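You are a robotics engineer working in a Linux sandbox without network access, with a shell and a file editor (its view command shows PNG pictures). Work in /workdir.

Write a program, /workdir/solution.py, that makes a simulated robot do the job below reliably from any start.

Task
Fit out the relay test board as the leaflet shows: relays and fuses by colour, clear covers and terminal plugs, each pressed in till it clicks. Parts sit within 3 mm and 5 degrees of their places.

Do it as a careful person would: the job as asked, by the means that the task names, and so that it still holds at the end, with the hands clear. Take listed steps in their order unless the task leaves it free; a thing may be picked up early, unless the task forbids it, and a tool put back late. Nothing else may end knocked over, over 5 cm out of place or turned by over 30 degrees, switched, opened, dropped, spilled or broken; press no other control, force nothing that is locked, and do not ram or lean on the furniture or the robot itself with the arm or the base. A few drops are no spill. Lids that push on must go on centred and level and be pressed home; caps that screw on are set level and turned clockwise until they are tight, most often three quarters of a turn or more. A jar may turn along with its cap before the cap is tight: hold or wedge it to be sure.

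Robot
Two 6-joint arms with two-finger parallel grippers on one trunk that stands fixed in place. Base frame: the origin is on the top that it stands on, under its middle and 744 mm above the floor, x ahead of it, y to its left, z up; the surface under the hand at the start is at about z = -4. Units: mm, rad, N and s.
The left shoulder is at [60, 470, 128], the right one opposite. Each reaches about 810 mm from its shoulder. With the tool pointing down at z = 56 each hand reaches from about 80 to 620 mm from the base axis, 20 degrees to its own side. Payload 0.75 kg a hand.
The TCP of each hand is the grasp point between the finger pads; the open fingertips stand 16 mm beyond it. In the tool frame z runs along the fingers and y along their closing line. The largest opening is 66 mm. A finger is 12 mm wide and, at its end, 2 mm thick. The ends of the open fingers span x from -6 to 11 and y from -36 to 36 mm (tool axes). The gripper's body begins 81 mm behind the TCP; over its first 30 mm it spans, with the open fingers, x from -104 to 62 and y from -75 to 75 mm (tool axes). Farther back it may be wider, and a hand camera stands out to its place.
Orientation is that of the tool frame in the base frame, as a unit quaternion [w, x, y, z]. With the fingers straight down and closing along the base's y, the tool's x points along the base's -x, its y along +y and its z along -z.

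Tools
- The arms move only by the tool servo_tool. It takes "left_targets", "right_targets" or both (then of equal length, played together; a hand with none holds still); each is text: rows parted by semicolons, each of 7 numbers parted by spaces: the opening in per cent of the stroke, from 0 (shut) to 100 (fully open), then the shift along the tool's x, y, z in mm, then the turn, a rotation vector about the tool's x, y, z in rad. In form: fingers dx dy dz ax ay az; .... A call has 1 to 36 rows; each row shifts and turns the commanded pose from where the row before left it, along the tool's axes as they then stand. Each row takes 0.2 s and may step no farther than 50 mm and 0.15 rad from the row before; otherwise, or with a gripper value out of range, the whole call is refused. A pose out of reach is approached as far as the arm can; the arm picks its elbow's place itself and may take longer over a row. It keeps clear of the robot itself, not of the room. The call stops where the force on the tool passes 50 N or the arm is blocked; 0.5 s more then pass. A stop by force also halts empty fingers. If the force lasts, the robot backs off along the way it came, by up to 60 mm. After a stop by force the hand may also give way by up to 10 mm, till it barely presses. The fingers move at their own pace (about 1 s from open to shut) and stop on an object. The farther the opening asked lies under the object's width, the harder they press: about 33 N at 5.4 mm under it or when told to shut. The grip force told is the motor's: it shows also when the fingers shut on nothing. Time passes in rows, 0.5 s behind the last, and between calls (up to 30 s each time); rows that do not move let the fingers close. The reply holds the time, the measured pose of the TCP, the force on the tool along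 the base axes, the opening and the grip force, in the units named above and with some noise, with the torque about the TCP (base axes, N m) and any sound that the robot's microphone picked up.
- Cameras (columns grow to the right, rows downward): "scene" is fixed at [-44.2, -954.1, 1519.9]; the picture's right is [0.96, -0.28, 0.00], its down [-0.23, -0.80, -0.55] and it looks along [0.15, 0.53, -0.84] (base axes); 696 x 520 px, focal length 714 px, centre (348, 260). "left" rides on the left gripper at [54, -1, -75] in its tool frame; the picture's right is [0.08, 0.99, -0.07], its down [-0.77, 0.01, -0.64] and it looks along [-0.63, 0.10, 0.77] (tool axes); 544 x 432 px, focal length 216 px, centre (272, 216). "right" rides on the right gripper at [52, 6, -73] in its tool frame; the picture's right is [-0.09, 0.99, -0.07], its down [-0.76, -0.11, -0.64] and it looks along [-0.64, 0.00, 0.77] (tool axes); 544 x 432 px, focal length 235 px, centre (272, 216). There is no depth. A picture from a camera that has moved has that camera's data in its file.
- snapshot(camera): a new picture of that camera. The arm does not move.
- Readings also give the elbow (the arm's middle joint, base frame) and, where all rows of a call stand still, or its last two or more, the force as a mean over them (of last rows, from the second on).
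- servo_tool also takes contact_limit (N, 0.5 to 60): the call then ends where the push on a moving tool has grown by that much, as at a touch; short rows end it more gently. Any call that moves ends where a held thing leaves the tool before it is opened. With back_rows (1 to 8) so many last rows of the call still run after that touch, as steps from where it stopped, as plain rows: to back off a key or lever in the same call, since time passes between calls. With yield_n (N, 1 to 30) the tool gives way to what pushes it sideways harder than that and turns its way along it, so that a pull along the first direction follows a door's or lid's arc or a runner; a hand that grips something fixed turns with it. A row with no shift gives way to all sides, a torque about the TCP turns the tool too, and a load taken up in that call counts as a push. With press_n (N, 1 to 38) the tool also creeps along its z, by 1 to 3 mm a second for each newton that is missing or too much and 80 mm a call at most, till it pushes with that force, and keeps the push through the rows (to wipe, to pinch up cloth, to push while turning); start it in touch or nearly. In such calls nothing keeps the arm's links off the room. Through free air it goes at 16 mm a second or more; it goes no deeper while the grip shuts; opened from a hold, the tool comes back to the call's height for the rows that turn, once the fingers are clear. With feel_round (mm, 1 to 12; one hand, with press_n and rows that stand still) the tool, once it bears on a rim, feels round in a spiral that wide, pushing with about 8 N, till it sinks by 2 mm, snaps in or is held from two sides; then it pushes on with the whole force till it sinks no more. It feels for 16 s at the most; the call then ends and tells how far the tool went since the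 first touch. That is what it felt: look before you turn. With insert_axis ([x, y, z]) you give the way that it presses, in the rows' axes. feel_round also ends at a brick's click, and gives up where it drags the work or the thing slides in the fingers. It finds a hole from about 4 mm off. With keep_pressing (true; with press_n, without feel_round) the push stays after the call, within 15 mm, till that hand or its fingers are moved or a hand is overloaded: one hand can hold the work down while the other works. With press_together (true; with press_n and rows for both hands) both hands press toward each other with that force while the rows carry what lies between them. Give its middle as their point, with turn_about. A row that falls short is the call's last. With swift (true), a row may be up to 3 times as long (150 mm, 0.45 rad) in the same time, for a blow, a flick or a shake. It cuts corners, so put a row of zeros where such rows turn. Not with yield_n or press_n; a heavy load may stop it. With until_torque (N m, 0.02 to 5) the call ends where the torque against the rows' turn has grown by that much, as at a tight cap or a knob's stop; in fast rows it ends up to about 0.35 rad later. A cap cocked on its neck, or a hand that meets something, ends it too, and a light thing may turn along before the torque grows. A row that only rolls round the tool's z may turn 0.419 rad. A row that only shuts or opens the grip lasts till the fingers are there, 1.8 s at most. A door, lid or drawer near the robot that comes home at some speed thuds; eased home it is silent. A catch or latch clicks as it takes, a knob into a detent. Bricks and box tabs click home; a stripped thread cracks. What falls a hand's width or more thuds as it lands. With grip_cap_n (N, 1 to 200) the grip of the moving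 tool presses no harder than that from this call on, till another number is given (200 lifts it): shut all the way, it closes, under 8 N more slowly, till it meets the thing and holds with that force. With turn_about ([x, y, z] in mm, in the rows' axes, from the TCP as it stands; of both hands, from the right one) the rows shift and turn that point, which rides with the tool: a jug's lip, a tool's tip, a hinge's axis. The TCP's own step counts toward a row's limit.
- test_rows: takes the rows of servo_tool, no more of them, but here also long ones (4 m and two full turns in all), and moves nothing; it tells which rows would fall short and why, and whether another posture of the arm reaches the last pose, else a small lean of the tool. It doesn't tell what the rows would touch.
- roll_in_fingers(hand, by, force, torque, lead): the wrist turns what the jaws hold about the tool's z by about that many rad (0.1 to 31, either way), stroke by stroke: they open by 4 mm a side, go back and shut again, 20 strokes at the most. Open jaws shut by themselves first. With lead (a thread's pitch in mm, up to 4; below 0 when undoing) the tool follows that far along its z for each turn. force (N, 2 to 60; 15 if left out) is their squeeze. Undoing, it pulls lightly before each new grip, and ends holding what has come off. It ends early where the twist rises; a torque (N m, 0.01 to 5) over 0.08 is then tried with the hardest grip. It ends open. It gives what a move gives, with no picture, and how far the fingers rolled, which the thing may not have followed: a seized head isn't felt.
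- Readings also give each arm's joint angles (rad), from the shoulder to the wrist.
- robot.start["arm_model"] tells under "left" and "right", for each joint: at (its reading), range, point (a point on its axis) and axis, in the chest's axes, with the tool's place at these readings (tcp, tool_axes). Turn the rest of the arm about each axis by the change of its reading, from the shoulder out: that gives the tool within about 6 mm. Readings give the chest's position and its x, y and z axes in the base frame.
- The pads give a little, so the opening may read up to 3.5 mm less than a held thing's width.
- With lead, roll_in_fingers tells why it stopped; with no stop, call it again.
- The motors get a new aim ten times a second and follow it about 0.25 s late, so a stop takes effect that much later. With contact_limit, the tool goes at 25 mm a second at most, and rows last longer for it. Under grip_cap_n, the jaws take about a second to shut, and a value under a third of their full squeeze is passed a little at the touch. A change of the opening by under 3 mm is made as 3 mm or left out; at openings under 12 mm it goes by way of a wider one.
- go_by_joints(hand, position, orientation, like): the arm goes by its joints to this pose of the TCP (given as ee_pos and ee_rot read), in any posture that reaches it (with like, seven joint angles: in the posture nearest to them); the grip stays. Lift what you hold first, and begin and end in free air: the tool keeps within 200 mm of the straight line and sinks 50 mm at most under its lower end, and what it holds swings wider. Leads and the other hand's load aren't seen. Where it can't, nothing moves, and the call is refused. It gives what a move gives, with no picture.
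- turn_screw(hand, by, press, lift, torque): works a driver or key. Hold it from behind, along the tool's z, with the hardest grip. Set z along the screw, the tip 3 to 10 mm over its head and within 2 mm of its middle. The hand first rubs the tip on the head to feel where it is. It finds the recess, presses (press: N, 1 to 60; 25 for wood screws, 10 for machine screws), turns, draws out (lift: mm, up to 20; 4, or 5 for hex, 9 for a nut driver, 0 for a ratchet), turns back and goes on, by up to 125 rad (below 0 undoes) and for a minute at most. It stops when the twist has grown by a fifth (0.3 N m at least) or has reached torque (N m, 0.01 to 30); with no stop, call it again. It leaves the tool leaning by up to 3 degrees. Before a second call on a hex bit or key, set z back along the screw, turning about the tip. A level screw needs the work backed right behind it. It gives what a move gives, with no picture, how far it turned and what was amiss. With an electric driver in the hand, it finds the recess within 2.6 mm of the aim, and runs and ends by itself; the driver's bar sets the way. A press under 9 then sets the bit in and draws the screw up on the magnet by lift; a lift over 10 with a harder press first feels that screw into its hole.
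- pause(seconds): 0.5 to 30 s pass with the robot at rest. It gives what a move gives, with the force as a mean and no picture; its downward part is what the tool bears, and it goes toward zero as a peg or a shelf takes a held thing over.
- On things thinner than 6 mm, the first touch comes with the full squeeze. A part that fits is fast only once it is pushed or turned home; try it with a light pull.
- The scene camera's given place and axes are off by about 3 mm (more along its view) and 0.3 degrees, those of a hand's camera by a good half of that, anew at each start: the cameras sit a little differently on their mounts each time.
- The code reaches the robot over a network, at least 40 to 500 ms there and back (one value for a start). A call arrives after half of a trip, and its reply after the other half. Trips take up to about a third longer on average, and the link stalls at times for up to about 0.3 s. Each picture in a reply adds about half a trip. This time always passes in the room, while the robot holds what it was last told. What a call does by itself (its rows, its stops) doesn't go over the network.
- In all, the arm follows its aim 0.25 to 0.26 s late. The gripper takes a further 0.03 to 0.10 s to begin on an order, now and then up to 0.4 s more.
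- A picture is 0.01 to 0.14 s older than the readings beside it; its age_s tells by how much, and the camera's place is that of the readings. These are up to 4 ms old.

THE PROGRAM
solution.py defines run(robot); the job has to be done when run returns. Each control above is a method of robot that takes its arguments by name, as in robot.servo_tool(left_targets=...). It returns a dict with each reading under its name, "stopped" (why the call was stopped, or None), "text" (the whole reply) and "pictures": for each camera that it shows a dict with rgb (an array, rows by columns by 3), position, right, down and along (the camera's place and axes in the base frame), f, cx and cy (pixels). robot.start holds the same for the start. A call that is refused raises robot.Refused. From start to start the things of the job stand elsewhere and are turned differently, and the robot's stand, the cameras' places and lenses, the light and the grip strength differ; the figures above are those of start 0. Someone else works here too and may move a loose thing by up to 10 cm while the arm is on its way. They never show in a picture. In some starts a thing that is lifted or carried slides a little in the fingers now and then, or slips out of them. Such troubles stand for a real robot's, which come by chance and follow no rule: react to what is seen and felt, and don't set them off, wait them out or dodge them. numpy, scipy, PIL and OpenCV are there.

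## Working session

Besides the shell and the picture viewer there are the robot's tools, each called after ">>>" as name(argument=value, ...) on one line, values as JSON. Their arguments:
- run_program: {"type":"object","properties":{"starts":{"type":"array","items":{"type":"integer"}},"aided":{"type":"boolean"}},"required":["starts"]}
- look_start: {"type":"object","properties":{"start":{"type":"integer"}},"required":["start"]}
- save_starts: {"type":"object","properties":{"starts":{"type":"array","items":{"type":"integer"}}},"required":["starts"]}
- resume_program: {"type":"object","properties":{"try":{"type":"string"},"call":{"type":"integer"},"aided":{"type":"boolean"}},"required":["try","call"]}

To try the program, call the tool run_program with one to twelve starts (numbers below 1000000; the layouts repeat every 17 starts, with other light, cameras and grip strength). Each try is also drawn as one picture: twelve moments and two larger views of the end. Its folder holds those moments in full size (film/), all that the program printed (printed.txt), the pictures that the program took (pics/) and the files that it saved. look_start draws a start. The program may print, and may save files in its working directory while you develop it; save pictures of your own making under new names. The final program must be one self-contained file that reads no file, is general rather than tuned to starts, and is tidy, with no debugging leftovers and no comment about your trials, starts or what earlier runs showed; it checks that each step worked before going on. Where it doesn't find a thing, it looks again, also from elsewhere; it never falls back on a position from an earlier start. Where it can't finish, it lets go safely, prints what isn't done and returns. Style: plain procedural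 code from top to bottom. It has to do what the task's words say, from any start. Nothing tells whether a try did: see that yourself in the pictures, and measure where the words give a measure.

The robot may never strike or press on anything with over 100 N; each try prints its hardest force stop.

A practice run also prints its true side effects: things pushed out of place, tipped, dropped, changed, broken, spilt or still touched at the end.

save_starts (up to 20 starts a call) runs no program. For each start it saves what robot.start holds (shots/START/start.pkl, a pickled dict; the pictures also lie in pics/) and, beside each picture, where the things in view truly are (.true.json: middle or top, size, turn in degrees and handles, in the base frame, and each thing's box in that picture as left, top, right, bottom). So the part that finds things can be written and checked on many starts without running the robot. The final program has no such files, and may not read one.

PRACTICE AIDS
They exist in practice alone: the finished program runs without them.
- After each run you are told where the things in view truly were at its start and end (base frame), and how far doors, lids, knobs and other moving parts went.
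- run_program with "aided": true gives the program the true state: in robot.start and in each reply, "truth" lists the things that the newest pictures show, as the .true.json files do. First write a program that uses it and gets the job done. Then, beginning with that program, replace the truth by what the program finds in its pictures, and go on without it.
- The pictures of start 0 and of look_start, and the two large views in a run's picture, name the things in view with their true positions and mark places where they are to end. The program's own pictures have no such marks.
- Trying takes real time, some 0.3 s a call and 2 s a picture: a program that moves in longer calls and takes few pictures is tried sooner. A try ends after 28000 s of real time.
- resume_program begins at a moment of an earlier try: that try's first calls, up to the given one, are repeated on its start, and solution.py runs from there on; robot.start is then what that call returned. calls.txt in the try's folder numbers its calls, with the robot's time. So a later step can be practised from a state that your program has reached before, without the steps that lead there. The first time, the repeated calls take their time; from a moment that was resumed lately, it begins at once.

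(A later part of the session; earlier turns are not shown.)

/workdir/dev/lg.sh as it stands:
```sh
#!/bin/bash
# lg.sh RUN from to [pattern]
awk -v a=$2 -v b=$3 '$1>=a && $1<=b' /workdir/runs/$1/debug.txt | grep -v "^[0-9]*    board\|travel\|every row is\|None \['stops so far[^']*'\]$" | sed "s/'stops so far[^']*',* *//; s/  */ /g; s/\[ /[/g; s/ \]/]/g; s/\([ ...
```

>>> run_program(starts=[19,20,29,32,33,41,23,28,35,36,37,49], aided=true)

```text
start 19: the program ran to its end; ended at 3368 s after 1331 calls; force stops 4, the hardest at 58 N; side effects: none; picture: runs/020_start19/film.png
truly, at the start (base frame, mm): blue relay middle [329.0, 369.0, 19.0], turned 166.0 degrees; yellow relay middle [320.0, 314.0, 19.0], turned 35.0 degrees; yellow relay middle [284.0, 256.0, 19.0], turned 10.0 degrees; blue relay middle [272.0, 209.0, 19.0], turned 156.0 degrees; relay cover middle [410.0, 368.0, 19.0], turned 100.0 degrees; relay cover middle [369.0, 312.0, 19.0], turned -81.0 degrees; relay cover middle [375.0, 253.0, 19.0], turned 98.0 degrees; relay cover middle [366.0, 185.0, 19.0], turned -60.0 degrees; red fuse middle [189.0, -188.0, 16.0], turned -73.0 degrees; red fuse middle [203.0, -236.0, 16.0], turned -73.0 degrees; blue fuse middle [174.0, -140.0, 16.0], turned -73.0 degrees; red fuse middle [218.0, -283.0, 16.0], turned -73.0 degrees; terminal plug middle [89.0, -167.0, 13.0], turned -73.0 degrees; terminal plug middle [104.0, -214.0, 13.0], turned -73.0 degrees; terminal plug middle [140.0, -263.0, 12.0], turned -82.0 degrees; terminal plug middle [154.0, -302.0, 12.0], turned -66.0 degrees
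truly, at the end (base frame, mm): blue relay middle [283.0, -58.0, 37.0], turned -99.0 degrees; yellow relay middle [299.0, 41.0, 37.0], turned -99.0 degrees; yellow relay middle [291.0, -8.0, 37.0], turned -99.0 degrees; blue relay middle [148.0, 73.0, 9.0], turned -150.0 degrees; relay cover middle [299.0, 42.0, 43.0], turned -99.0 degrees; relay cover middle [291.0, -8.0, 43.0], turned -99.0 degrees; relay cover middle [283.0, -57.0, 43.0], turned 81.0 degrees; red fuse middle [243.0, -50.0, 31.0], turned -100.0 degrees; red fuse middle [267.0, 97.0, 31.0], turned -99.0 degrees; blue fuse middle [251.0, -2.0, 31.0], turned 81.0 degrees; red fuse middle [259.0, 48.0, 31.0], turned -99.0 degrees; terminal plug middle [215.0, 4.0, 28.0], turned -99.0 degrees; terminal plug middle [207.0, -45.0, 28.0], turned -99.0 degrees; terminal plug middle [231.0, 103.0, 28.0], turned -99.0 degrees; terminal plug middle [223.0, 54.0, 28.0], turned -99.0 degrees; fuse tray middle [154.0, -227.0, 4.0], turned -72.0 degrees
Not fitted: blue relay 1, clear cover 1

start 20: the program ran to its end; ended at 1303 s after 564 calls; force stops 0; side effects: none; picture: runs/020_start20/film.png
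truly, at the start (base frame, mm): blue relay middle [261.0, 277.0, 16.0], turned -89.0 degrees; yellow relay middle [303.0, 437.0, 16.0], turned -113.0 degrees; yellow relay middle [287.0, 382.0, 16.0], turned 64.0 degrees; blue relay middle [297.0, 326.0, 16.0], turned -111.0 degrees; relay cover middle [411.0, 407.0, 16.0], turned 19.0 degrees; relay cover middle [381.0, 359.0, 16.0], turned -14.0 degrees; relay cover middle [371.0, 305.0, 16.0], turned 102.0 degrees; relay cover middle [372.0, 246.0, 16.0], turned -12.0 degrees; red fuse middle [180.0, -229.0, 12.0], turned 38.0 degrees; red fuse middle [163.0, -275.0, 13.0], turned -126.0 degrees; blue fuse middle [222.0, -195.0, 13.0], turned -126.0 degrees; red fuse middle [134.0, -315.0, 13.0], turned -126.0 degrees; terminal plug middle [151.0, -142.0, 10.0], turned -126.0 degrees; terminal plug middle [121.0, -183.0, 10.0], turned -126.0 degrees; terminal plug middle [92.0, -223.0, 10.0], turned -126.0 degrees; terminal plug middle [62.0, -263.0, 10.0], turned -126.0 degrees
truly, at the end (base frame, mm): blue relay middle [333.0, 129.0, 34.0], turned -102.0 degrees; yellow relay middle [313.0, 31.0, 34.0], turned -102.0 degrees; yellow relay middle [323.0, 80.0, 34.0], turned -102.0 degrees; blue relay middle [303.0, -18.0, 34.0], turned -102.0 degrees; relay cover middle [333.0, 128.0, 40.0], turned -102.0 degrees; relay cover middle [323.0, 80.0, 40.0], turned 78.0 degrees; relay cover middle [313.0, 31.0, 40.0], turned 78.0 degrees; relay cover middle [303.0, -18.0, 40.0], turned -102.0 degrees; red fuse middle [263.0, -10.0, 28.0], turned -102.0 degrees; red fuse middle [294.0, 137.0, 28.0], turned 78.0 degrees; blue fuse middle [273.0, 39.0, 28.0], turned 78.0 degrees; red fuse middle [283.0, 87.0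, 28.0], turned 78.0 degrees; terminal plug middle [258.0, 144.0, 25.0], turned -102.0 degrees; terminal plug middle [248.0, 95.0, 25.0], turned -101.0 degrees; terminal plug middle [238.0, 46.0, 25.0], turned -102.0 degrees; terminal plug middle [228.0, -3.0, 25.0], turned -102.0 degrees
All parts are fitted.

start 29: the program ran to its end; ended at 1479 s after 814 calls; force stops 0; side effects: none; picture: runs/020_start29/film.png
truly, at the start (base frame, mm): blue relay middle [232.0, 386.0, 19.0], turned 149.0 degrees; yellow relay middle [262.0, 329.0, 19.0], turned -96.0 degrees; yellow relay middle [272.0, 216.0, 19.0], turned 14.0 degrees; blue relay middle [238.0, 270.0, 19.0], turned 79.0 degrees; relay cover middle [340.0, 387.0, 19.0], turned 65.0 degrees; relay cover middle [360.0, 333.0, 19.0], turned 97.0 degrees; relay cover middle [353.0, 281.0, 19.0], turned 4.0 degrees; relay cover middle [374.0, 221.0, 19.0], turned -96.0 degrees; red fuse middle [231.0, -182.0, 16.0], turned -41.0 degrees; red fuse middle [269.0, -215.0, 16.0], turned -41.0 degrees; blue fuse middle [193.0, -149.0, 16.0], turned -41.0 degrees; red fuse middle [308.0, -249.0, 16.0], turned -41.0 degrees; terminal plug middle [134.0, -217.0, 13.0], turned -41.0 degrees; terminal plug middle [172.0, -250.0, 13.0], turned -41.0 degrees; terminal plug middle [210.0, -283.0, 13.0], turned -41.0 degrees; terminal plug middle [249.0, -317.0, 13.0], turned -41.0 degrees
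truly, at the end (base frame, mm): blue relay middle [330.0, -27.0, 38.0], turned -82.0 degrees; yellow relay middle [317.0, 74.0, 37.0], turned -83.0 degrees; yellow relay middle [324.0, 23.0, 37.0], turned -83.0 degrees; blue relay middle [311.0, 124.0, 37.0], turned -83.0 degrees; relay cover middle [311.0, 124.0, 43.0], turned 97.0 degrees; relay cover middle [317.0, 74.0, 43.0], turned -83.0 degrees; relay cover middle [324.0, 23.0, 43.0], turned -83.0 degrees; relay cover middle [331.0, -27.0, 43.0], turned -82.0 degrees; red fuse middle [276.0, 69.0, 31.0], turned 98.0 degrees; red fuse middle [270.0, 118.0, 31.0], turned -83.0 degrees; blue fuse middle [283.0, 19.0, 31.0], turned 98.0 degrees; red fuse middle [290.0, -32.0, 31.0], turned -82.0 degrees; terminal plug middle [247.0, 13.0, 28.0], turned -82.0 degrees; terminal plug middle [233.0, 114.0, 28.0], turned -83.0 degrees; terminal plug middle [253.0, -37.0, 28.0], turned -82.0 degrees; terminal plug middle [240.0, 64.0, 28.0], turned -82.0 degrees
All parts are fitted.

start 32: the program ran to its end; ended at 1048 s after 544 calls; force stops 0; side effects: none; picture: runs/020_start32/film.png
truly, at the start (base frame, mm): blue relay middle [425.0, -382.0, 17.0], turned -105.0 degrees; yellow relay middle [426.0, -328.0, 17.0], turned -70.0 degrees; yellow relay middle [424.0, -268.0, 17.0], turned 114.0 degrees; blue relay middle [432.0, -446.0, 17.0], turned 117.0 degrees; relay cover middle [335.0, -441.0, 17.0], turned -79.0 degrees; relay cover middle [345.0, -392.0, 17.0], turned 86.0 degrees; relay cover middle [357.0, -338.0, 17.0], turned -78.0 degrees; relay cover middle [347.0, -274.0, 17.0], turned -83.0 degrees; red fuse middle [195.0, 235.0, 15.0], turned 94.0 degrees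; red fuse middle [192.0, 289.0, 15.0], turned 94.0 degrees; blue fuse middle [198.0, 180.0, 15.0], turned 94.0 degrees; red fuse middle [188.0, 344.0, 15.0], turned 94.0 degrees; terminal plug middle [295.0, 186.0, 11.0], turned 94.0 degrees; terminal plug middle [271.0, 239.0, 11.0], turned 106.0 degrees; terminal plug middle [288.0, 295.0, 11.0], turned 94.0 degrees; terminal plug middle [285.0, 350.0, 11.0], turned 94.0 degrees
truly, at the end (base frame, mm): blue relay middle [328.0, -128.0, 37.0], turned -76.0 degrees; yellow relay middle [302.0, -22.0, 37.0], turned -76.0 degrees; yellow relay middle [316.0, -74.0, 38.0], turned -77.0 degrees; blue relay middle [289.0, 32.0, 37.0], turned -76.0 degrees; relay cover middle [289.0, 31.0, 44.0], turned -76.0 degrees; relay cover middle [302.0, -22.0, 44.0], turned -76.0 degrees; relay cover middle [315.0, -75.0, 44.0], turned -77.0 degrees; relay cover middle [329.0, -128.0, 44.0], turned 104.0 degrees; red fuse middle [246.0, 20.0, 31.0], turned 104.0 degrees; red fuse middle [285.0, -139.0, 31.0], turned 103.0 degrees; blue fuse middle [272.0, -85.0, 31.0], turned 103.0 degrees; red fuse middle [259.0, -33.0, 31.0], turned 104.0 degrees; terminal plug middle [221.0, -42.0, 27.0], turned -76.0 degrees; terminal plug middle [247.0, -148.0, 27.0], turned -77.0 degrees; terminal plug middle [208.0, 11.0, 27.0], turned -76.0 degrees; terminal plug middle [234.0, -95.0, 27.0], turned -76.0 degrees
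All parts are fitted.

start 33: the program ran to its end; ended at 1128 s after 578 calls; force stops 1, the hardest at 50 N; side effects: none; picture: runs/020_start33/film.png
truly, at the start (base frame, mm): blue relay middle [167.0, 163.0, 20.0], turned 151.0 degrees; yellow relay middle [170.0, 220.0, 20.0], turned 27.0 degrees; yellow relay middle [154.0, 286.0, 20.0], turned 32.0 degrees; blue relay middle [152.0, 342.0, 20.0], turned 86.0 degrees; relay cover middle [224.0, 359.0, 20.0], turned -19.0 degrees; relay cover middle [232.0, 301.0, 20.0], turned -101.0 degrees; relay cover middle [245.0, 249.0, 20.0], turned -113.0 degrees; relay cover middle [275.0, 193.0, 20.0], turned 105.0 degrees; red fuse middle [343.0, -218.0, 18.0], turned -79.0 degrees; red fuse middle [353.0, -270.0, 18.0], turned -79.0 degrees; blue fuse middle [333.0, -166.0, 18.0], turned -79.0 degrees; red fuse middle [355.0, -339.0, 17.0], turned 114.0 degrees; terminal plug middle [240.0, -183.0, 14.0], turned -79.0 degrees; terminal plug middle [250.0, -235.0, 14.0], turned -79.0 degrees; terminal plug middle [260.0, -287.0, 14.0], turned -79.0 degrees; terminal plug middle [270.0, -339.0, 14.0], turned -79.0 degrees
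truly, at the end (base frame, mm): blue relay middle [291.0, -62.0, 39.0], turned -77.0 degrees; yellow relay middle [279.0, -10.0, 40.0], turned -77.0 degrees; yellow relay middle [267.0, 41.0, 40.0], turned -77.0 degrees; blue relay middle [255.0, 93.0, 40.0], turned -77.0 degrees; relay cover middle [255.0, 93.0, 46.0], turned 103.0 degrees; relay cover middle [267.0, 42.0, 46.0], turned -77.0 degrees; relay cover middle [279.0, -10.0, 46.0], turned 104.0 degrees; relay cover middle [291.0, -62.0, 46.0], turned 103.0 degrees; red fuse middle [225.0, 31.0, 33.0], turned -77.0 degrees; red fuse middle [249.0, -71.0, 33.0], turned -76.0 degrees; blue fuse middle [237.0, -20.0, 34.0], turned -76.0 degrees; red fuse middle [213.0, 84.0, 33.0], turned 103.0 degrees; terminal plug middle [175.0, 75.0, 30.0], turned -77.0 degrees; terminal plug middle [200.0, -29.0, 30.0], turned -77.0 degrees; terminal plug middle [212.0, -80.0, 30.0], turned -77.0 degrees; terminal plug middle [187.0, 23.0, 30.0], turned -77.0 degrees
All parts are fitted.

start 41: the program ran to its end; ended at 1095 s after 576 calls; force stops 0; side effects: none; picture: runs/020_start41/film.png
truly, at the start (base frame, mm): blue relay middle [334.0, -428.0, 18.0], turned 16.0 degrees; yellow relay middle [321.0, -376.0, 18.0], turned 27.0 degrees; yellow relay middle [344.0, -252.0, 18.0], turned -42.0 degrees; blue relay middle [346.0, -309.0, 18.0], turned -26.0 degrees; relay cover middle [218.0, -419.0, 18.0], turned 4.0 degrees; relay cover middle [220.0, -351.0, 18.0], turned -100.0 degrees; relay cover middle [237.0, -307.0, 18.0], turned 82.0 degrees; relay cover middle [224.0, -248.0, 18.0], turned 180.0 degrees; red fuse middle [248.0, 212.0, 15.0], turned 92.0 degrees;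 red fuse middle [246.0, 265.0, 15.0], turned 92.0 degrees; blue fuse middle [250.0, 159.0, 15.0], turned 92.0 degrees; red fuse middle [245.0, 318.0, 15.0], turned 92.0 degrees; terminal plug middle [345.0, 162.0, 11.0], turned 92.0 degrees; terminal plug middle [343.0, 215.0, 11.0], turned 92.0 degrees; terminal plug middle [341.0, 268.0, 11.0], turned 92.0 degrees; terminal plug middle [339.0, 321.0, 11.0], turned 92.0 degrees
truly, at the end (base frame, mm): blue relay middle [291.0, 41.0, 37.0], turned -90.0 degrees; yellow relay middle [291.0, -13.0, 37.0], turned -89.0 degrees; yellow relay middle [291.0, -66.0, 37.0], turned -90.0 degrees; blue relay middle [291.0, -119.0, 37.0], turned -90.0 degrees; relay cover middle [291.0, 41.0, 43.0], turned -90.0 degrees; relay cover middle [291.0, -13.0, 43.0], turned -89.0 degrees; relay cover middle [291.0, -66.0, 43.0], turned 90.0 degrees; relay cover middle [291.0, -119.0, 43.0], turned -90.0 degrees; red fuse middle [248.0, -13.0, 31.0], turned 90.0 degrees; red fuse middle [248.0, -119.0, 31.0], turned 90.0 degrees; blue fuse middle [248.0, -66.0, 31.0], turned 90.0 degrees; red fuse middle [248.0, 41.0, 31.0], turned 90.0 degrees; terminal plug middle [209.0, 40.0, 27.0], turned -90.0 degrees; terminal plug middle [209.0, -13.0, 27.0], turned -90.0 degrees; terminal plug middle [209.0, -66.0, 27.0], turned -90.0 degrees; terminal plug middle [210.0, -119.0, 27.0], turned -90.0 degrees
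All parts are fitted.

start 23: the program ran to its end; ended at 994 s after 546 calls; force stops 0; side effects: none; picture: runs/020_start23/film.png
truly, at the start (base frame, mm): blue relay middle [347.0, 322.0, 15.0], turned -24.0 degrees; yellow relay middle [381.0, 358.0, 15.0], turned -141.0 degrees; yellow relay middle [350.0, 265.0, 15.0], turned -168.0 degrees; blue relay middle [302.0, 219.0, 15.0], turned -130.0 degrees; relay cover middle [453.0, 359.0, 14.0], turned 79.0 degrees; relay cover middle [458.0, 295.0, 14.0], turned 165.0 degrees; relay cover middle [444.0, 238.0, 14.0], turned 64.0 degrees; relay cover middle [430.0, 190.0, 14.0], turned -117.0 degrees; red fuse middle [345.0, -328.0, 11.0], turned 54.0 degrees; red fuse middle [328.0, -369.0, 12.0], turned -126.0 degrees; blue fuse middle [392.0, -282.0, 12.0], turned -126.0 degrees; red fuse middle [296.0, -413.0, 12.0], turned -126.0 degrees; terminal plug middle [314.0, -225.0, 8.0], turned -126.0 degrees; terminal plug middle [282.0, -269.0, 8.0], turned -126.0 degrees; terminal plug middle [266.0, -327.0, 8.0], turned -118.0 degrees; terminal plug middle [218.0, -356.0, 8.0], turned -126.0 degrees
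truly, at the end (base frame, mm): blue relay middle [335.0, -86.0, 34.0], turned -97.0 degrees; yellow relay middle [348.0, 21.0, 34.0], turned -97.0 degrees; yellow relay middle [341.0, -33.0, 34.0], turned -97.0 degrees; blue relay middle [355.0, 75.0, 34.0], turned -97.0 degrees; relay cover middle [355.0, 75.0, 41.0], turned 83.0 degrees; relay cover middle [348.0, 21.0, 41.0], turned -97.0 degrees; relay cover middle [341.0, -32.0, 41.0], turned -97.0 degrees; relay cover middle [335.0, -86.0, 41.0], turned 83.0 degrees; red fuse middle [311.0, 81.0, 28.0], turned -97.0 degrees; red fuse middle [291.0, -81.0, 28.0], turned 83.0 degrees; blue fuse middle [298.0, -27.0, 28.0], turned 83.0 degrees; red fuse middle [304.0, 27.0, 28.0], turned 82.0 degrees; terminal plug middle [252.0, -76.0, 25.0], turned -97.0 degrees; terminal plug middle [259.0, -22.0, 25.0], turned -97.0 degrees; terminal plug middle [272.0, 85.0, 25.0], turned -97.0 degrees; terminal plug middle [265.0, 32.0, 25.0], turned -97.0 degrees
All parts are fitted.

start 28: the program ran to its end; ended at 1016 s after 496 calls; force stops 0; side effects: none; picture: runs/020_start28/film.png
truly, at the start (base frame, mm): blue relay middle [198.0, 241.0, 22.0], turned -26.0 degrees; yellow relay middle [176.0, 308.0, 22.0], turned -173.0 degrees; yellow relay middle [192.0, 136.0, 22.0], turned 77.0 degrees; blue relay middle [201.0, 180.0, 22.0], turned 71.0 degrees; relay cover middle [279.0, 314.0, 22.0], turned 11.0 degrees; relay cover middle [285.0, 256.0, 22.0], turned 5.0 degrees; relay cover middle [292.0, 198.0, 22.0], turned 14.0 degrees; relay cover middle [298.0, 139.0, 22.0], turned -100.0 degrees; red fuse middle [374.0, -317.0, 19.0], turned -83.0 degrees; red fuse middle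 [368.0, -387.0, 18.0], turned 112.0 degrees; blue fuse middle [367.0, -259.0, 19.0], turned -83.0 degrees; red fuse middle [388.0, -433.0, 19.0], turned -83.0 degrees; terminal plug middle [264.0, -272.0, 15.0], turned -83.0 degrees; terminal plug middle [271.0, -330.0, 15.0], turned -83.0 degrees; terminal plug middle [278.0, -387.0, 15.0], turned -83.0 degrees; terminal plug middle [285.0, -445.0, 15.0], turned -83.0 degrees
truly, at the end (base frame, mm): blue relay middle [313.0, 24.0, 43.0], turned -82.0 degrees; yellow relay middle [320.0, -33.0, 43.0], turned -83.0 degrees; yellow relay middle [328.0, -91.0, 43.0], turned -83.0 degrees; blue relay middle [335.0, -149.0, 44.0], turned -83.0 degrees; relay cover middle [313.0, 25.0, 50.0], turned -83.0 degrees; relay cover middle [320.0, -33.0, 50.0], turned 97.0 degrees; relay cover middle [328.0, -91.0, 50.0], turned -82.0 degrees; relay cover middle [335.0, -148.0, 50.0], turned -83.0 degrees; red fuse middle [266.0, 19.0, 36.0], turned -83.0 degrees; red fuse middle [288.0, -155.0, 36.0], turned 98.0 degrees; blue fuse middle [281.0, -97.0, 36.0], turned -83.0 degrees; red fuse middle [273.0, -39.0, 37.0], turned -83.0 degrees; terminal plug middle [239.0, -102.0, 33.0], turned -83.0 degrees; terminal plug middle [246.0, -160.0, 33.0], turned -82.0 degrees; terminal plug middle [232.0, -44.0, 33.0], turned -83.0 degrees; terminal plug middle [224.0, 13.0, 33.0], turned -82.0 degrees
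All parts are fitted.

start 35: the program ran to its end; ended at 2389 s after 1017 calls; force stops 0; side effects: none; picture: runs/020_start35/film.png
truly, at the start (base frame, mm): blue relay middle [222.0, 404.0, 15.0], turned 131.0 degrees; yellow relay middle [259.0, 349.0, 15.0], turned -52.0 degrees; yellow relay middle [236.0, 282.0, 15.0], turned 0.0 degrees; relay cover middle [348.0, 389.0, 15.0], turned 122.0 degrees; relay cover middle [320.0, 332.0, 15.0], turned -126.0 degrees; relay cover middle [300.0, 283.0, 15.0], turned 30.0 degrees; relay cover middle [318.0, 218.0, 15.0], turned -31.0 degrees; red fuse middle [269.0, -247.0, 13.0], turned -87.0 degrees; red fuse middle [272.0, -300.0, 13.0], turned -87.0 degrees; blue fuse middle [266.0, -195.0, 13.0], turned -87.0 degrees; red fuse middle [275.0, -353.0, 13.0], turned -87.0 degrees; terminal plug middle [172.0, -200.0, 9.0], turned -87.0 degrees; terminal plug middle [175.0, -253.0, 9.0], turned -87.0 degrees; terminal plug middle [178.0, -306.0, 9.0], turned -87.0 degrees; terminal plug middle [181.0, -358.0, 9.0], turned -87.0 degrees; relay tray middle [278.0, 310.0, -3.0], turned -97.0 degrees
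truly, at the end (base frame, mm): blue relay middle [294.0, -56.0, 35.0], turned -93.0 degrees; yellow relay middle [298.0, -3.0, 35.0], turned -94.0 degrees; yellow relay middle [301.0, 50.0, 35.0], turned -93.0 degrees; blue relay middle [304.0, 103.0, 35.0], turned -93.0 degrees; relay cover middle [304.0, 103.0, 41.0], turned 87.0 degrees; relay cover middle [301.0, 50.0, 41.0], turned 87.0 degrees; relay cover middle [298.0, -3.0, 41.0], turned -93.0 degrees; relay cover middle [294.0, -56.0, 41.0], turned 87.0 degrees; red fuse middle [251.0, -53.0, 28.0], turned -93.0 degrees; red fuse middle [261.0, 105.0, 29.0], turned -94.0 degrees; blue fuse middle [255.0, -1.0, 29.0], turned 86.0 degrees; red fuse middle [258.0, 53.0, 29.0], turned -93.0 degrees; terminal plug middle [213.0, -51.0, 25.0], turned -94.0 degrees; terminal plug middle [223.0, 108.0, 25.0], turned -93.0 degrees; terminal plug middle [220.0, 55.0, 25.0], turned -93.0 degrees; terminal plug middle [216.0, 2.0, 25.0], turned -93.0 degrees
All parts are fitted.

start 36: the program ran to its end; ended at 1015 s after 537 calls; force stops 0; side effects: none; picture: runs/020_start36/film.png
truly, at the start (base frame, mm): blue relay middle [329.0, 369.0, 19.0], turned 166.0 degrees; yellow relay middle [320.0, 313.0, 19.0], turned 35.0 degrees; yellow relay middle [284.0, 256.0, 19.0], turned 10.0 degrees; blue relay middle [272.0, 209.0, 19.0], turned 156.0 degrees; relay cover middle [410.0, 367.0, 19.0], turned 100.0 degrees; relay cover middle [370.0, 312.0, 19.0], turned -81.0 degrees; relay cover middle [375.0, 253.0, 19.0], turned 98.0 degrees; relay cover middle [366.0, 185.0, 19.0], turned -60.0 degrees; red fuse middle [188.0, -188.0, 16.0], turned -73.0 degrees; red fuse middle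 [203.0, -236.0, 16.0], turned -73.0 degrees; blue fuse middle [174.0, -140.0, 16.0], turned -73.0 degrees; red fuse middle [218.0, -283.0, 16.0], turned -73.0 degrees; terminal plug middle [89.0, -167.0, 13.0], turned -73.0 degrees; terminal plug middle [104.0, -214.0, 13.0], turned -73.0 degrees; terminal plug middle [140.0, -263.0, 12.0], turned -82.0 degrees; terminal plug middle [154.0, -302.0, 12.0], turned -66.0 degrees
truly, at the end (base frame, mm): blue relay middle [307.0, 91.0, 37.0], turned -100.0 degrees; yellow relay middle [299.0, 41.0, 37.0], turned -99.0 degrees; yellow relay middle [291.0, -8.0, 37.0], turned -99.0 degrees; blue relay middle [283.0, -58.0, 37.0], turned -99.0 degrees; relay cover middle [307.0, 91.0, 43.0], turned 80.0 degrees; relay cover middle [299.0, 41.0, 43.0], turned -99.0 degrees; relay cover middle [291.0, -8.0, 43.0], turned 81.0 degrees; relay cover middle [283.0, -57.0, 43.0], turned 81.0 degrees; red fuse middle [258.0, 48.0, 31.0], turned -99.0 degrees; red fuse middle [243.0, -50.0, 31.0], turned -99.0 degrees; blue fuse middle [250.0, -2.0, 32.0], turned -99.0 degrees; red fuse middle [267.0, 97.0, 31.0], turned -100.0 degrees; terminal plug middle [207.0, -45.0, 28.0], turned -99.0 degrees; terminal plug middle [223.0, 54.0, 28.0], turned -99.0 degrees; terminal plug middle [215.0, 4.0, 28.0], turned -100.0 degrees; terminal plug middle [231.0, 103.0, 28.0], turned -99.0 degrees
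All parts are fitted.

start 37: the program ran to its end; ended at 2221 s after 944 calls; force stops 1, the hardest at 50 N; side effects: none; picture: runs/020_start37/film.png
truly, at the start (base frame, mm): blue relay middle [261.0, 277.0, 16.0], turned -89.0 degrees; yellow relay middle [303.0, 437.0, 16.0], turned -113.0 degrees; yellow relay middle [287.0, 382.0, 16.0], turned 64.0 degrees; blue relay middle [297.0, 326.0, 16.0], turned -111.0 degrees; relay cover middle [411.0, 407.0, 16.0], turned 19.0 degrees; relay cover middle [381.0, 359.0, 16.0], turned -14.0 degrees; relay cover middle [371.0, 305.0, 16.0], turned 102.0 degrees; relay cover middle [372.0, 246.0, 16.0], turned -12.0 degrees; red fuse middle [180.0, -229.0, 12.0], turned 38.0 degrees; red fuse middle [163.0, -275.0, 13.0], turned -126.0 degrees; blue fuse middle [222.0, -195.0, 13.0], turned -126.0 degrees; red fuse middle [134.0, -315.0, 13.0], turned -126.0 degrees; terminal plug middle [151.0, -142.0, 10.0], turned -126.0 degrees; terminal plug middle [121.0, -183.0, 10.0], turned -126.0 degrees; terminal plug middle [92.0, -223.0, 10.0], turned -126.0 degrees; terminal plug middle [62.0, -263.0, 10.0], turned -126.0 degrees
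truly, at the end (base frame, mm): blue relay middle [332.0, 249.0, 10.0], turned 119.0 degrees; yellow relay middle [323.0, 79.0, 34.0], turned -102.0 degrees; yellow relay middle [313.0, 30.0, 34.0], turned -102.0 degrees; blue relay middle [303.0, -19.0, 34.0], turned -102.0 degrees; relay cover middle [411.0, 408.0, 16.0], turned 19.0 degrees; relay cover middle [323.0, 80.0, 40.0], turned -102.0 degrees; relay cover middle [313.0, 31.0, 40.0], turned 78.0 degrees; relay cover middle [303.0, -18.0, 40.0], turned -102.0 degrees; red fuse middle [283.0, 87.0, 28.0], turned -102.0 degrees; red fuse middle [293.0, 136.0, 28.0], turned 79.0 degrees; blue fuse middle [273.0, 39.0, 28.0], turned 78.0 degrees; red fuse middle [263.0, -10.0, 28.0], turned 78.0 degrees; terminal plug middle [258.0, 144.0, 25.0], turned -102.0 degrees; terminal plug middle [238.0, 46.0, 25.0], turned -102.0 degrees; terminal plug middle [248.0, 95.0, 25.0], turned -101.0 degrees; terminal plug middle [228.0, -3.0, 25.0], turned -102.0 degrees
Not fitted: blue relay 1, clear cover 1

start 49: the program ran to its end; ended at 1371 s after 624 calls; force stops 0; side effects: none; picture: runs/020_start49/film.png
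truly, at the start (base frame, mm): blue relay middle [424.0, -382.0, 17.0], turned -105.0 degrees; yellow relay middle [426.0, -328.0, 17.0], turned -70.0 degrees; yellow relay middle [424.0, -268.0, 17.0], turned 114.0 degrees; blue relay middle [432.0, -446.0, 17.0], turned 117.0 degrees; relay cover middle [335.0, -441.0, 17.0], turned -79.0 degrees; relay cover middle [345.0, -392.0, 17.0], turned 86.0 degrees; relay cover middle [356.0, -338.0, 17.0], turned -78.0 degrees; relay cover middle [347.0, -274.0, 17.0], turned -83.0 degrees; red fuse middle [195.0, 235.0, 15.0], turned 94.0 degrees; red fuse middle [192.0, 289.0, 15.0], turned 94.0 degrees; blue fuse middle [198.0, 180.0, 15.0], turned 94.0 degrees; red fuse middle [188.0, 344.0, 15.0], turned 94.0 degrees; terminal plug middle [295.0, 186.0, 11.0], turned 94.0 degrees; terminal plug middle [272.0, 239.0, 11.0], turned 106.0 degrees; terminal plug middle [288.0, 295.0, 11.0], turned 94.0 degrees; terminal plug middle [285.0, 350.0, 11.0], turned 94.0 degrees
truly, at the end (base frame, mm): blue relay middle [289.0, 31.0, 37.0], turned -77.0 degrees; yellow relay middle [302.0, -22.0, 37.0], turned -76.0 degrees; yellow relay middle [315.0, -75.0, 37.0], turned -76.0 degrees; blue relay middle [328.0, -128.0, 37.0], turned -76.0 degrees; relay cover middle [289.0, 31.0, 44.0], turned -77.0 degrees; relay cover middle [302.0, -22.0, 44.0], turned 104.0 degrees; relay cover middle [315.0, -75.0, 44.0], turned -76.0 degrees; relay cover middle [328.0, -128.0, 44.0], turned -76.0 degrees; red fuse middle [285.0, -138.0, 31.0], turned 104.0 degrees; red fuse middle [259.0, -33.0, 31.0], turned 104.0 degrees; blue fuse middle [272.0, -86.0, 31.0], turned 104.0 degrees; red fuse middle [246.0, 20.0, 31.0],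 turned 104.0 degrees; terminal plug middle [221.0, -42.0, 27.0], turned -76.0 degrees; terminal plug middle [247.0, -148.0, 27.0], turned -76.0 degrees; terminal plug middle [208.0, 11.0, 27.0], turned -76.0 degrees; terminal plug middle [234.0, -95.0, 27.0], turned -76.0 degrees
All parts are fitted.
```

```bash
cd /workdir; for n in 19 37 35 29 20 32 33 41 23 28 36 49; do python dev/st.py 020_start$n | cut -c1-230 | head -9; done
```

```text
020_start19 br4 
83 br1: i P0l0,0 ......LOST L1 i(1.14 y-23 t122|rel 325 152 14 y154 t123) 
135 br1: i(1.10 y-23 t122|rel 325 152 14 y154 t123) P51l270,-90>rest 
166 br1: i(0.97 y124 t96|rel 146 76 9 y-55 t97) P24l270,-45 LOST L3 i(-|rel 146 76 9 y-55 t97) i(0.99 y124 t96|rel 146 76 9 y-55 t97) 
194 br1: i(1.00 y124 t96|rel 146 76 9 y-55 t97) P24l270,-45 LOST L3 i(0.95 y124 t96|rel 146 76 9 y-55 t97) 
216 br1: i(0.95 y124 t96|rel 146 76 9 y-55 t97) P24l270,-45 STOP LOST L4 i(0.98 y124 t96|rel 146 76 9 y-55 t97) 
238 br1: i(0.98 y124 t96|rel 146 76 9 y-55 t97) P24l270,-45 STOP LOST L3 i(0.94 y124 t96|rel 146 76 9 y-55 t97) 
260 br1: i(0.98 y124 t96|rel 146 76 9 y-55 t97) P24l270,-45 LOST L4 i(0.99 y124 t96|rel 146 76 9 y-55 t97) 
282 br1: i(0.96 y124 t96|rel 146 76 9 y-55 t97) P24l270,-45 LOST L3 i(0.99 y124 t96|rel 146 76 9 y-55 t97) 
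020_start37 
52 br4: i P0l0,0 n0.06 LOST L0 L1 i(1.07 y-20 t0|rel 267 331 16 y-21 t0) 
73 br4: i(1.07 y-20 t0|rel 267 331 16 y-21 t0) P0l0,0 ...snap 
br1 yr3 
165 yr2: i P2l180,0 ......LOST L3 i(0.95 y-8 t85|rel 327 100 36 y-9 t85) 
219 yr2: i(0.97 y-8 t85|rel 327 100 36 y-9 t85) P25l270,32 n0.19 LOST L3 i(0.94 y-8 t85|rel 327 100 36 y-9 t85) 
240 yr2: i(0.95 y-8 t86|rel 327 100 36 y-9 t85) P24l270,32 n0.18 LOST L4 i(0.95 y-9 t85|rel 327 100 36 y-9 t85) 
261 yr2: i(0.96 y-8 t86|rel 327 100 36 y-9 t85) P25l270,32 n0.18 LOST L3 i(0.80 y167 t168|rel 327 100 36 y-9 t85) L1 i(1.04 y-12 t0|rel 313 30 34 y-12 t0) 
293 yr2: i(1.08 y-12 t0|rel 313 30 34 y-12 t0) P7l0,0 pop ...........SLID .pop . 
020_start35 br4 
79 br1: i L3 i(-|rel 294 -56 35 y-3 t3) i(-|rel 294 -56 35 y-3 t3) L3 i(-|lea 574 34 131 y-9 t0) i(-|rel 294 -56 35 y-3 t3) L1 i(0.85 y-178 t166|rel 294 -56 35 y-3 t3) 
126 br1: i(0.79 y177 t166|rel 294 -56 35 y-3 t3) P100r180,135>rest n0.16 LOST L1 i(0.87 y-3 t166|rel 294 -56 35 y-3 t3) 
159 br1: i(1.05 y178 t159|rel 294 -56 35 y-3 t3) P68r180,135>rest n0.18 LOST L0 L0 L3 i(0.95 y178 t160|rel 294 -56 35 y-3 t3) 
192 br1: i(-|rel 294 -56 35 y-3 t3) L0 L0 L3 i(0.88 y177 t172|rel 294 -56 35 y-3 t3) 
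214 br1: i(-|rel 294 -56 35 y-3 t3) L1 i(0.86 y175 t161|rel 294 -56 35 y-3 t3) 
229 br1: i(0.88 y174 t172|rel 294 -56 35 y-3 t3) P116r90,-135>rest LOST L0 L0 L2 i(0.74 y176 t171|rel 294 -56 35 y-3 t3) 
273 br1: i(0.83 y176 t176|rel 294 -56 35 y-3 t3) P150r180,135>rest n0.13 LOST L0 L0 L3 i(-|rel 294 -56 35 y-3 t3) i(0.95 y174 t162|rel 294 -56 35 y-3 t3) 
319 br1: i(0.75 y92 t135|rel 294 -56 35 y-3 t3) P148l90,135>rest n0.15 LOST L1 i(0.99 y175 t164|rel 294 -56 35 y-3 t3) 
020_start29 
52 br4: i P0l0,0 ........... 
108 br4: i(1.02 y0 t0|rel 163 22 15 y0 t0) P0r0,0 ...snap 
147 br1: i P0l0,0 ......LOST L1 i(0.73 y37 t97|rel 312 114 42 y7 t30) 
201 br1: i(-|rel 312 114 42 y7 t30) 
br1 
210 br1: i L4 i(0.77 y-170 t175|rel 330 -27 38 y8 t2) 
223 br1: i(0.79 y-175 t161|rel 330 -27 38 y8 t2) P130r180,135>rest n0.09 LOST L0 L0 L5 i(0.81 y-169 t173|rel 330 -27 38 y8 t2) 
265 br1: i(-|rel 330 -27 38 y8 t2) L0 L1 i(0.80 y-170 t165|rel 312 114 42 y7 t30) 
020_start20 br4 br1 yr3 yr2 cc4 cc3 cc2 cc1 bf3 
313 rf1: i P20r0,0>rest ..snap 
346 rf1: P0l0,0 pop ..snap 
368 rf2: i P20r0,0>rest ..snap 
395 rf2: P0l0,0 pop ..snap 
rf4 
443 gp1: i P4l180,22 .....BIAS ..snap 
gp2 gp3 gp4 
020_start32 br1 br4 yr2 yr3 cc1 cc2 cc3 cc4 
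273 bf3: i P20l0,0>rest ... 
bf3 
328 rf4: i P20l0,0>rest ...snap 
358 rf4: P0r0,0 pop ..snap 
rf2 rf1 gp4 gp3 gp2 gp1 
020_start33 br4 br1 yr3 yr2 cc4 
199 cc3: i P6l90,0 ....STOP 
cc2 cc3 cc1 cc3 bf3 rf1 rf2 rf4 gp1 gp2 gp3 gp4 
020_start41 br1 
80 br4: i P2r0,-12 ...SLID .snap 
yr2 yr3 cc1 cc2 cc3 cc4 bf3 
337 rf4: i P20l0,0>rest ..snap 
363 rf4: P0r0,0 pop ...snap 
388 rf2: i P0l0,0 ..SLID .snap 
rf1 gp4 
471 gp3: i P0l0,0 ....snap pop SLID .snap 
gp2 gp1 
020_start23 br4 br1 yr3 
152 yr2: i P0l0,0 n0.01 LOST L1 i(1.21 y-53 t1|rel 353 302 15 y-53 t0) 
170 yr2: i(1.14 y-53 t1|rel 353 302 15 y-53 t0) P0l0,0 ..snap 
cc4 cc3 cc2 cc1 bf3 
335 rf1: i P24r0,12>rest SLID ..snap 
363 rf1: P1l0,0 pop ..snap 
rf2 rf4 gp1 gp2 gp3 gp4 
020_start28 br4 br1 yr3 yr2 cc4 cc3 cc2 cc1 bf3 rf1 rf2 rf4 gp1 gp2 gp3 gp4 
020_start36 br4 br1 yr3 yr2 cc4 cc3 cc2 cc1 bf3 
314 rf1: i P20r0,0>rest ..snap 
342 rf1: P0l0,0 pop ...snap 
rf2 rf4 gp1 gp2 gp3 gp4 
020_start49 br1 br4 yr2 yr3 cc1 cc2 
262 cc3: i P1r0,0 n0.04 LOST L1 i(1.65 y9 t0|cov 368 -408 17 y10 t0) 
280 cc3: i(1.65 y-170 t1|cov 368 -408 17 y10 t0) P3r180,0 ....snap 
cc4 
342 bf3: i P20l0,0>rest ..SLID . 
bf3 
395 rf4: i P20l0,0>rest ..snap 
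422 rf4: P0r0,0 pop ..snap 
rf2 rf1 gp4 gp3 gp2 gp1 
```

```bash
cd /workdir; dev/lg.sh 020_start19 95 125; echo; dev/lg.sh 020_start37 175 208; echo; dev/lg.sh 020_start29 62 100
```

```text
95 held 0.47 [0.6 -0.2 0.2 0.2 -0.2 -0.7] T:rel 271 209 81 y-113 t0
98 gauge [-1.5 -1 12.5 0 0.6 0.2] q 0.45 held [0.2 -0.2 0 0.2 0.6 -0.4] F 3.8 T:rel 305 90 49 y-9 t0
100 gauge [-0.2 -1.7 5 -0.4 -0.4 -0.4] q 0.42 held [0.1 -0.3 -0.1 0.3 0.2 -0.3] F 13.6 T:rel 306 89 42 y-9 t2
101 press 9 [-1.1 1.7 23.1] [0.1 -0.3 6] False 19.0
102 press 16 [-2.2 4.3 28.6] [0.3 0.3 4] False 19.0
104 gauge [-0.2 -1.1 4 -0.4 -0.1 -0.6] q 0.4 held [0.3 -0.3 -0.2 0.2 0.8 -0.3] F 1.2 T:rel 307 90 41 y-10 t1
106 gauge [-0.1 -1.6 8.1 -0.4 0.1 -0.6] q 0.42 held [0.3 -0.2 -0.2 0.2 0.8 -0.3] F -6.1 T:rel 307 89 45 y-10 t1
108 gauge [-0.1 -1.6 4.9 -0.4 0.2 -0.1] q 0.41 held [0.4 -0.2 -0.1 0.3 1 -0.3] F 8.6 T:rel 307 89 42 y-9 t1
110 press 9 [-4.2 7.2 23.4] [0.1 -0.2 5.5] False 19.0
111 press 16 [-1.4 3.6 31.4] [0.2 0.3 4] False 19.0
113 gauge [-0.2 -1.4 4.3 -0.8 0.8 -0.4] q 0.39 held [0.8 -0.3 -0.3 0.5 2 -0.1] F 1.5 T:rel 307 90 41 y-9 t1
121 press 9 [-2.7 4.7 0.3] [-0.8 1.8 -8.6] False 0.0
125 check 0.1 [0.2 0.1 -1.9 -0.9 2.2 -2.7] T:rel 325 152 14 y154 t123
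125 LOST [304.1 88.1 114.2]

175 grip 18.9 22.41
177 held 0.47 [0.7 0 0.5 0.4 0.1 -0.9] T:rel 288 383 77 y155 t0
180 gauge [0.7 0.5 13.1 -0.3 1.4 0.2] q 0.46 held [-1.3 0.2 0.6 0.2 -1.6 -0.9] F 3.6 T:rel 326 80 48 y-11 t1
182 gauge [0.7 -0.6 4.8 0.4 0.2 -0.1] q 0.5 held [-1.3 0 0.5 0.5 -1.7 -0.9] F 12.3 T:rel 325 79 40 y-12 t1
183 press 9 [-4.3 6.6 20.9] [-0.5 0.1 4.3] False 18.9
184 press 16 [-8.5 11.6 26.5] [-0.4 0 4.2] False 18.9
185 press 23 [-6.7 10.6 31.9] [-0.7 -0.2 4.2] False 18.9
187 gauge [0.7 -1.3 5.5 -0.3 1.1 -0.1] q 0.49 held [-1.5 0.2 0.4 0.2 -2.1 -0.9] F -2.5 T:rel 325 78 41 y-12 t0
189 gauge [0.8 -1.3 8.6 -0.1 1.2 -0.2] q 0.47 held [-1.5 0.1 0.5 0.3 -2.1 -0.9] F -6.1 T:rel 325 78 44 y-12 t0
191 gauge [0.9 -0.6 4.9 -0.4 0.1 -0.1] q 0.48 held [-1.5 0.1 0.3 0.3 -2.1 -0.9] F -1.9 T:rel 325 79 40 y-12 t1
193 press 9 [-6.6 11.4 20.6] [-0.4 0.6 3.8] False 18.9
194 press 16 [-2.8 3.1 29.3] [0.2 0.4 3.8] False 18.9
196 gauge [0.9 -1.7 4.7 -0.5 0.9 0.4] q 0.49 held [-2 0.1 -0.1 0.4 -3.4 -1.4] F -0.5 T:rel 325 78 40 y-11 t0
203 press 9 [1.7 -3.5 2.4] [-0.7 1.3 -1.2] False 0.0
204 press 16 [-0.3 1.8 1.1] [-2.5 2.4 -6.1] False 0.0
208 check 0.15 [0 0.1 1.1 0.8 3.6 1.4] T:rel 327 100 36 y-9 t85
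208 LOST [319.5 75.9 111.9]

62 down [-0.4 -0.2 0.2] [1 -0.3 3.9]
63 grip 19.2 22.8
65 held 0.43 [0.9 0.3 -2 -0.1 0.1 -0.6] T:rel 231 388 80 y-120 t0
68 gauge [-1.8 -0.9 12.8 -0.5 0.7 0.6] q 0.41 held [1 0.3 -1.5 -0.1 0.8 -0.8] F 2.7 T:rel 329 -28 50 y8 t0
70 gauge [-0.3 -0.9 5.8 -0.2 0.1 0] q 0.39 held [0.9 0.4 -1.5 -0.2 0.6 -0.7] F 4.1 T:rel 331 -28 43 y7 t1
71 press 9 [-4.7 10 17.3] [0.1 -0.1 3.9] False 19.2
72 press 16 [-8.3 15.6 23.7] [0.1 -0.1 5] False 19.2
73 press 23 [-10.2 18.5 30.4] [-0.2 -0.4 3.7] False 19.2
75 gauge [-0.2 -1.4 4.5 -0.4 0.1 -0.2] q 0.38 held [0.8 0.4 -1.4 -0.2 0.6 -0.7] F 1.6 T:rel 331 -28 42 y7 t1
77 gauge [0.1 -2.4 12 -0.8 0.1 -0.3] q 0.4 held [0.9 0.4 -1.3 -0.2 0.8 -0.6] F -5.8 T:rel 331 -29 49 y7 t1
79 gauge [-0.1 -1.2 4.7 -0.3 -0.4 -0.3] q 0.39 held [0.7 0.4 -1.4 -0.2 0.5 -0.5] F 5.9 T:rel 330 -28 42 y7 t1
81 press 9 [-1.9 6.5 20.5] [0 0 4.7] False 19.2
82 press 16 [-7.3 14.2 25.5] [0.1 -0.2 5.4] False 19.2
83 press 23 [3.6 -6.3 40.9] [0 0 4.3] False 19.2
85 gauge [-0.2 -1.6 5.1 -0.1 0.1 -0.3] q 0.37 held [0.9 0.4 -1.5 -0.2 0.7 -0.6] F -0.9 T:rel 331 -29 43 y7 t1
87 gauge [-0.6 -1.4 8.3 0 0.2 -0.4] q 0.39 held [0.9 0.4 -1.5 -0.2 0.6 -0.5] F -6.5 T:rel 330 -29 45 y7 t1
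89 gauge [-0.3 -2.3 5.9 -0.5 0 0] q 0.4 held [0.8 0.4 -1.5 -0.3 0.7 -0.5] F 1.4 T:rel 331 -29 43 y7 t1
92 gauge [0.2 -1 9.5 -0.8 -0.1 -0.3] q 0.39 held [0.9 0.4 -1.5 -0.2 0.7 -0.6] F -4.1 T:rel 331 -28 47 y7 t1
94 gauge [0 -1.2 5.5 -0.8 2.5 0.2] q 0.37 held [1.7 0.1 -1.6 0.2 3.3 -0.6] F 6.5 T:rel 332 -28 43 y8 t2
96 press 9 [1.8 -4.2 25.8] [-0.9 -0.2 5.2] False 19.2
97 press 16 [-3.3 5.5 28] [-0.4 -0.1 5.3] False 19.2
99 gauge [0.8 -3.6 7.7 -1.4 2.7 0.2] q 0.38 held [1.6 0.3 -1.3 0 3.3 -0.4] F 0.6 T:rel 333 -30 45 y8 t2
```

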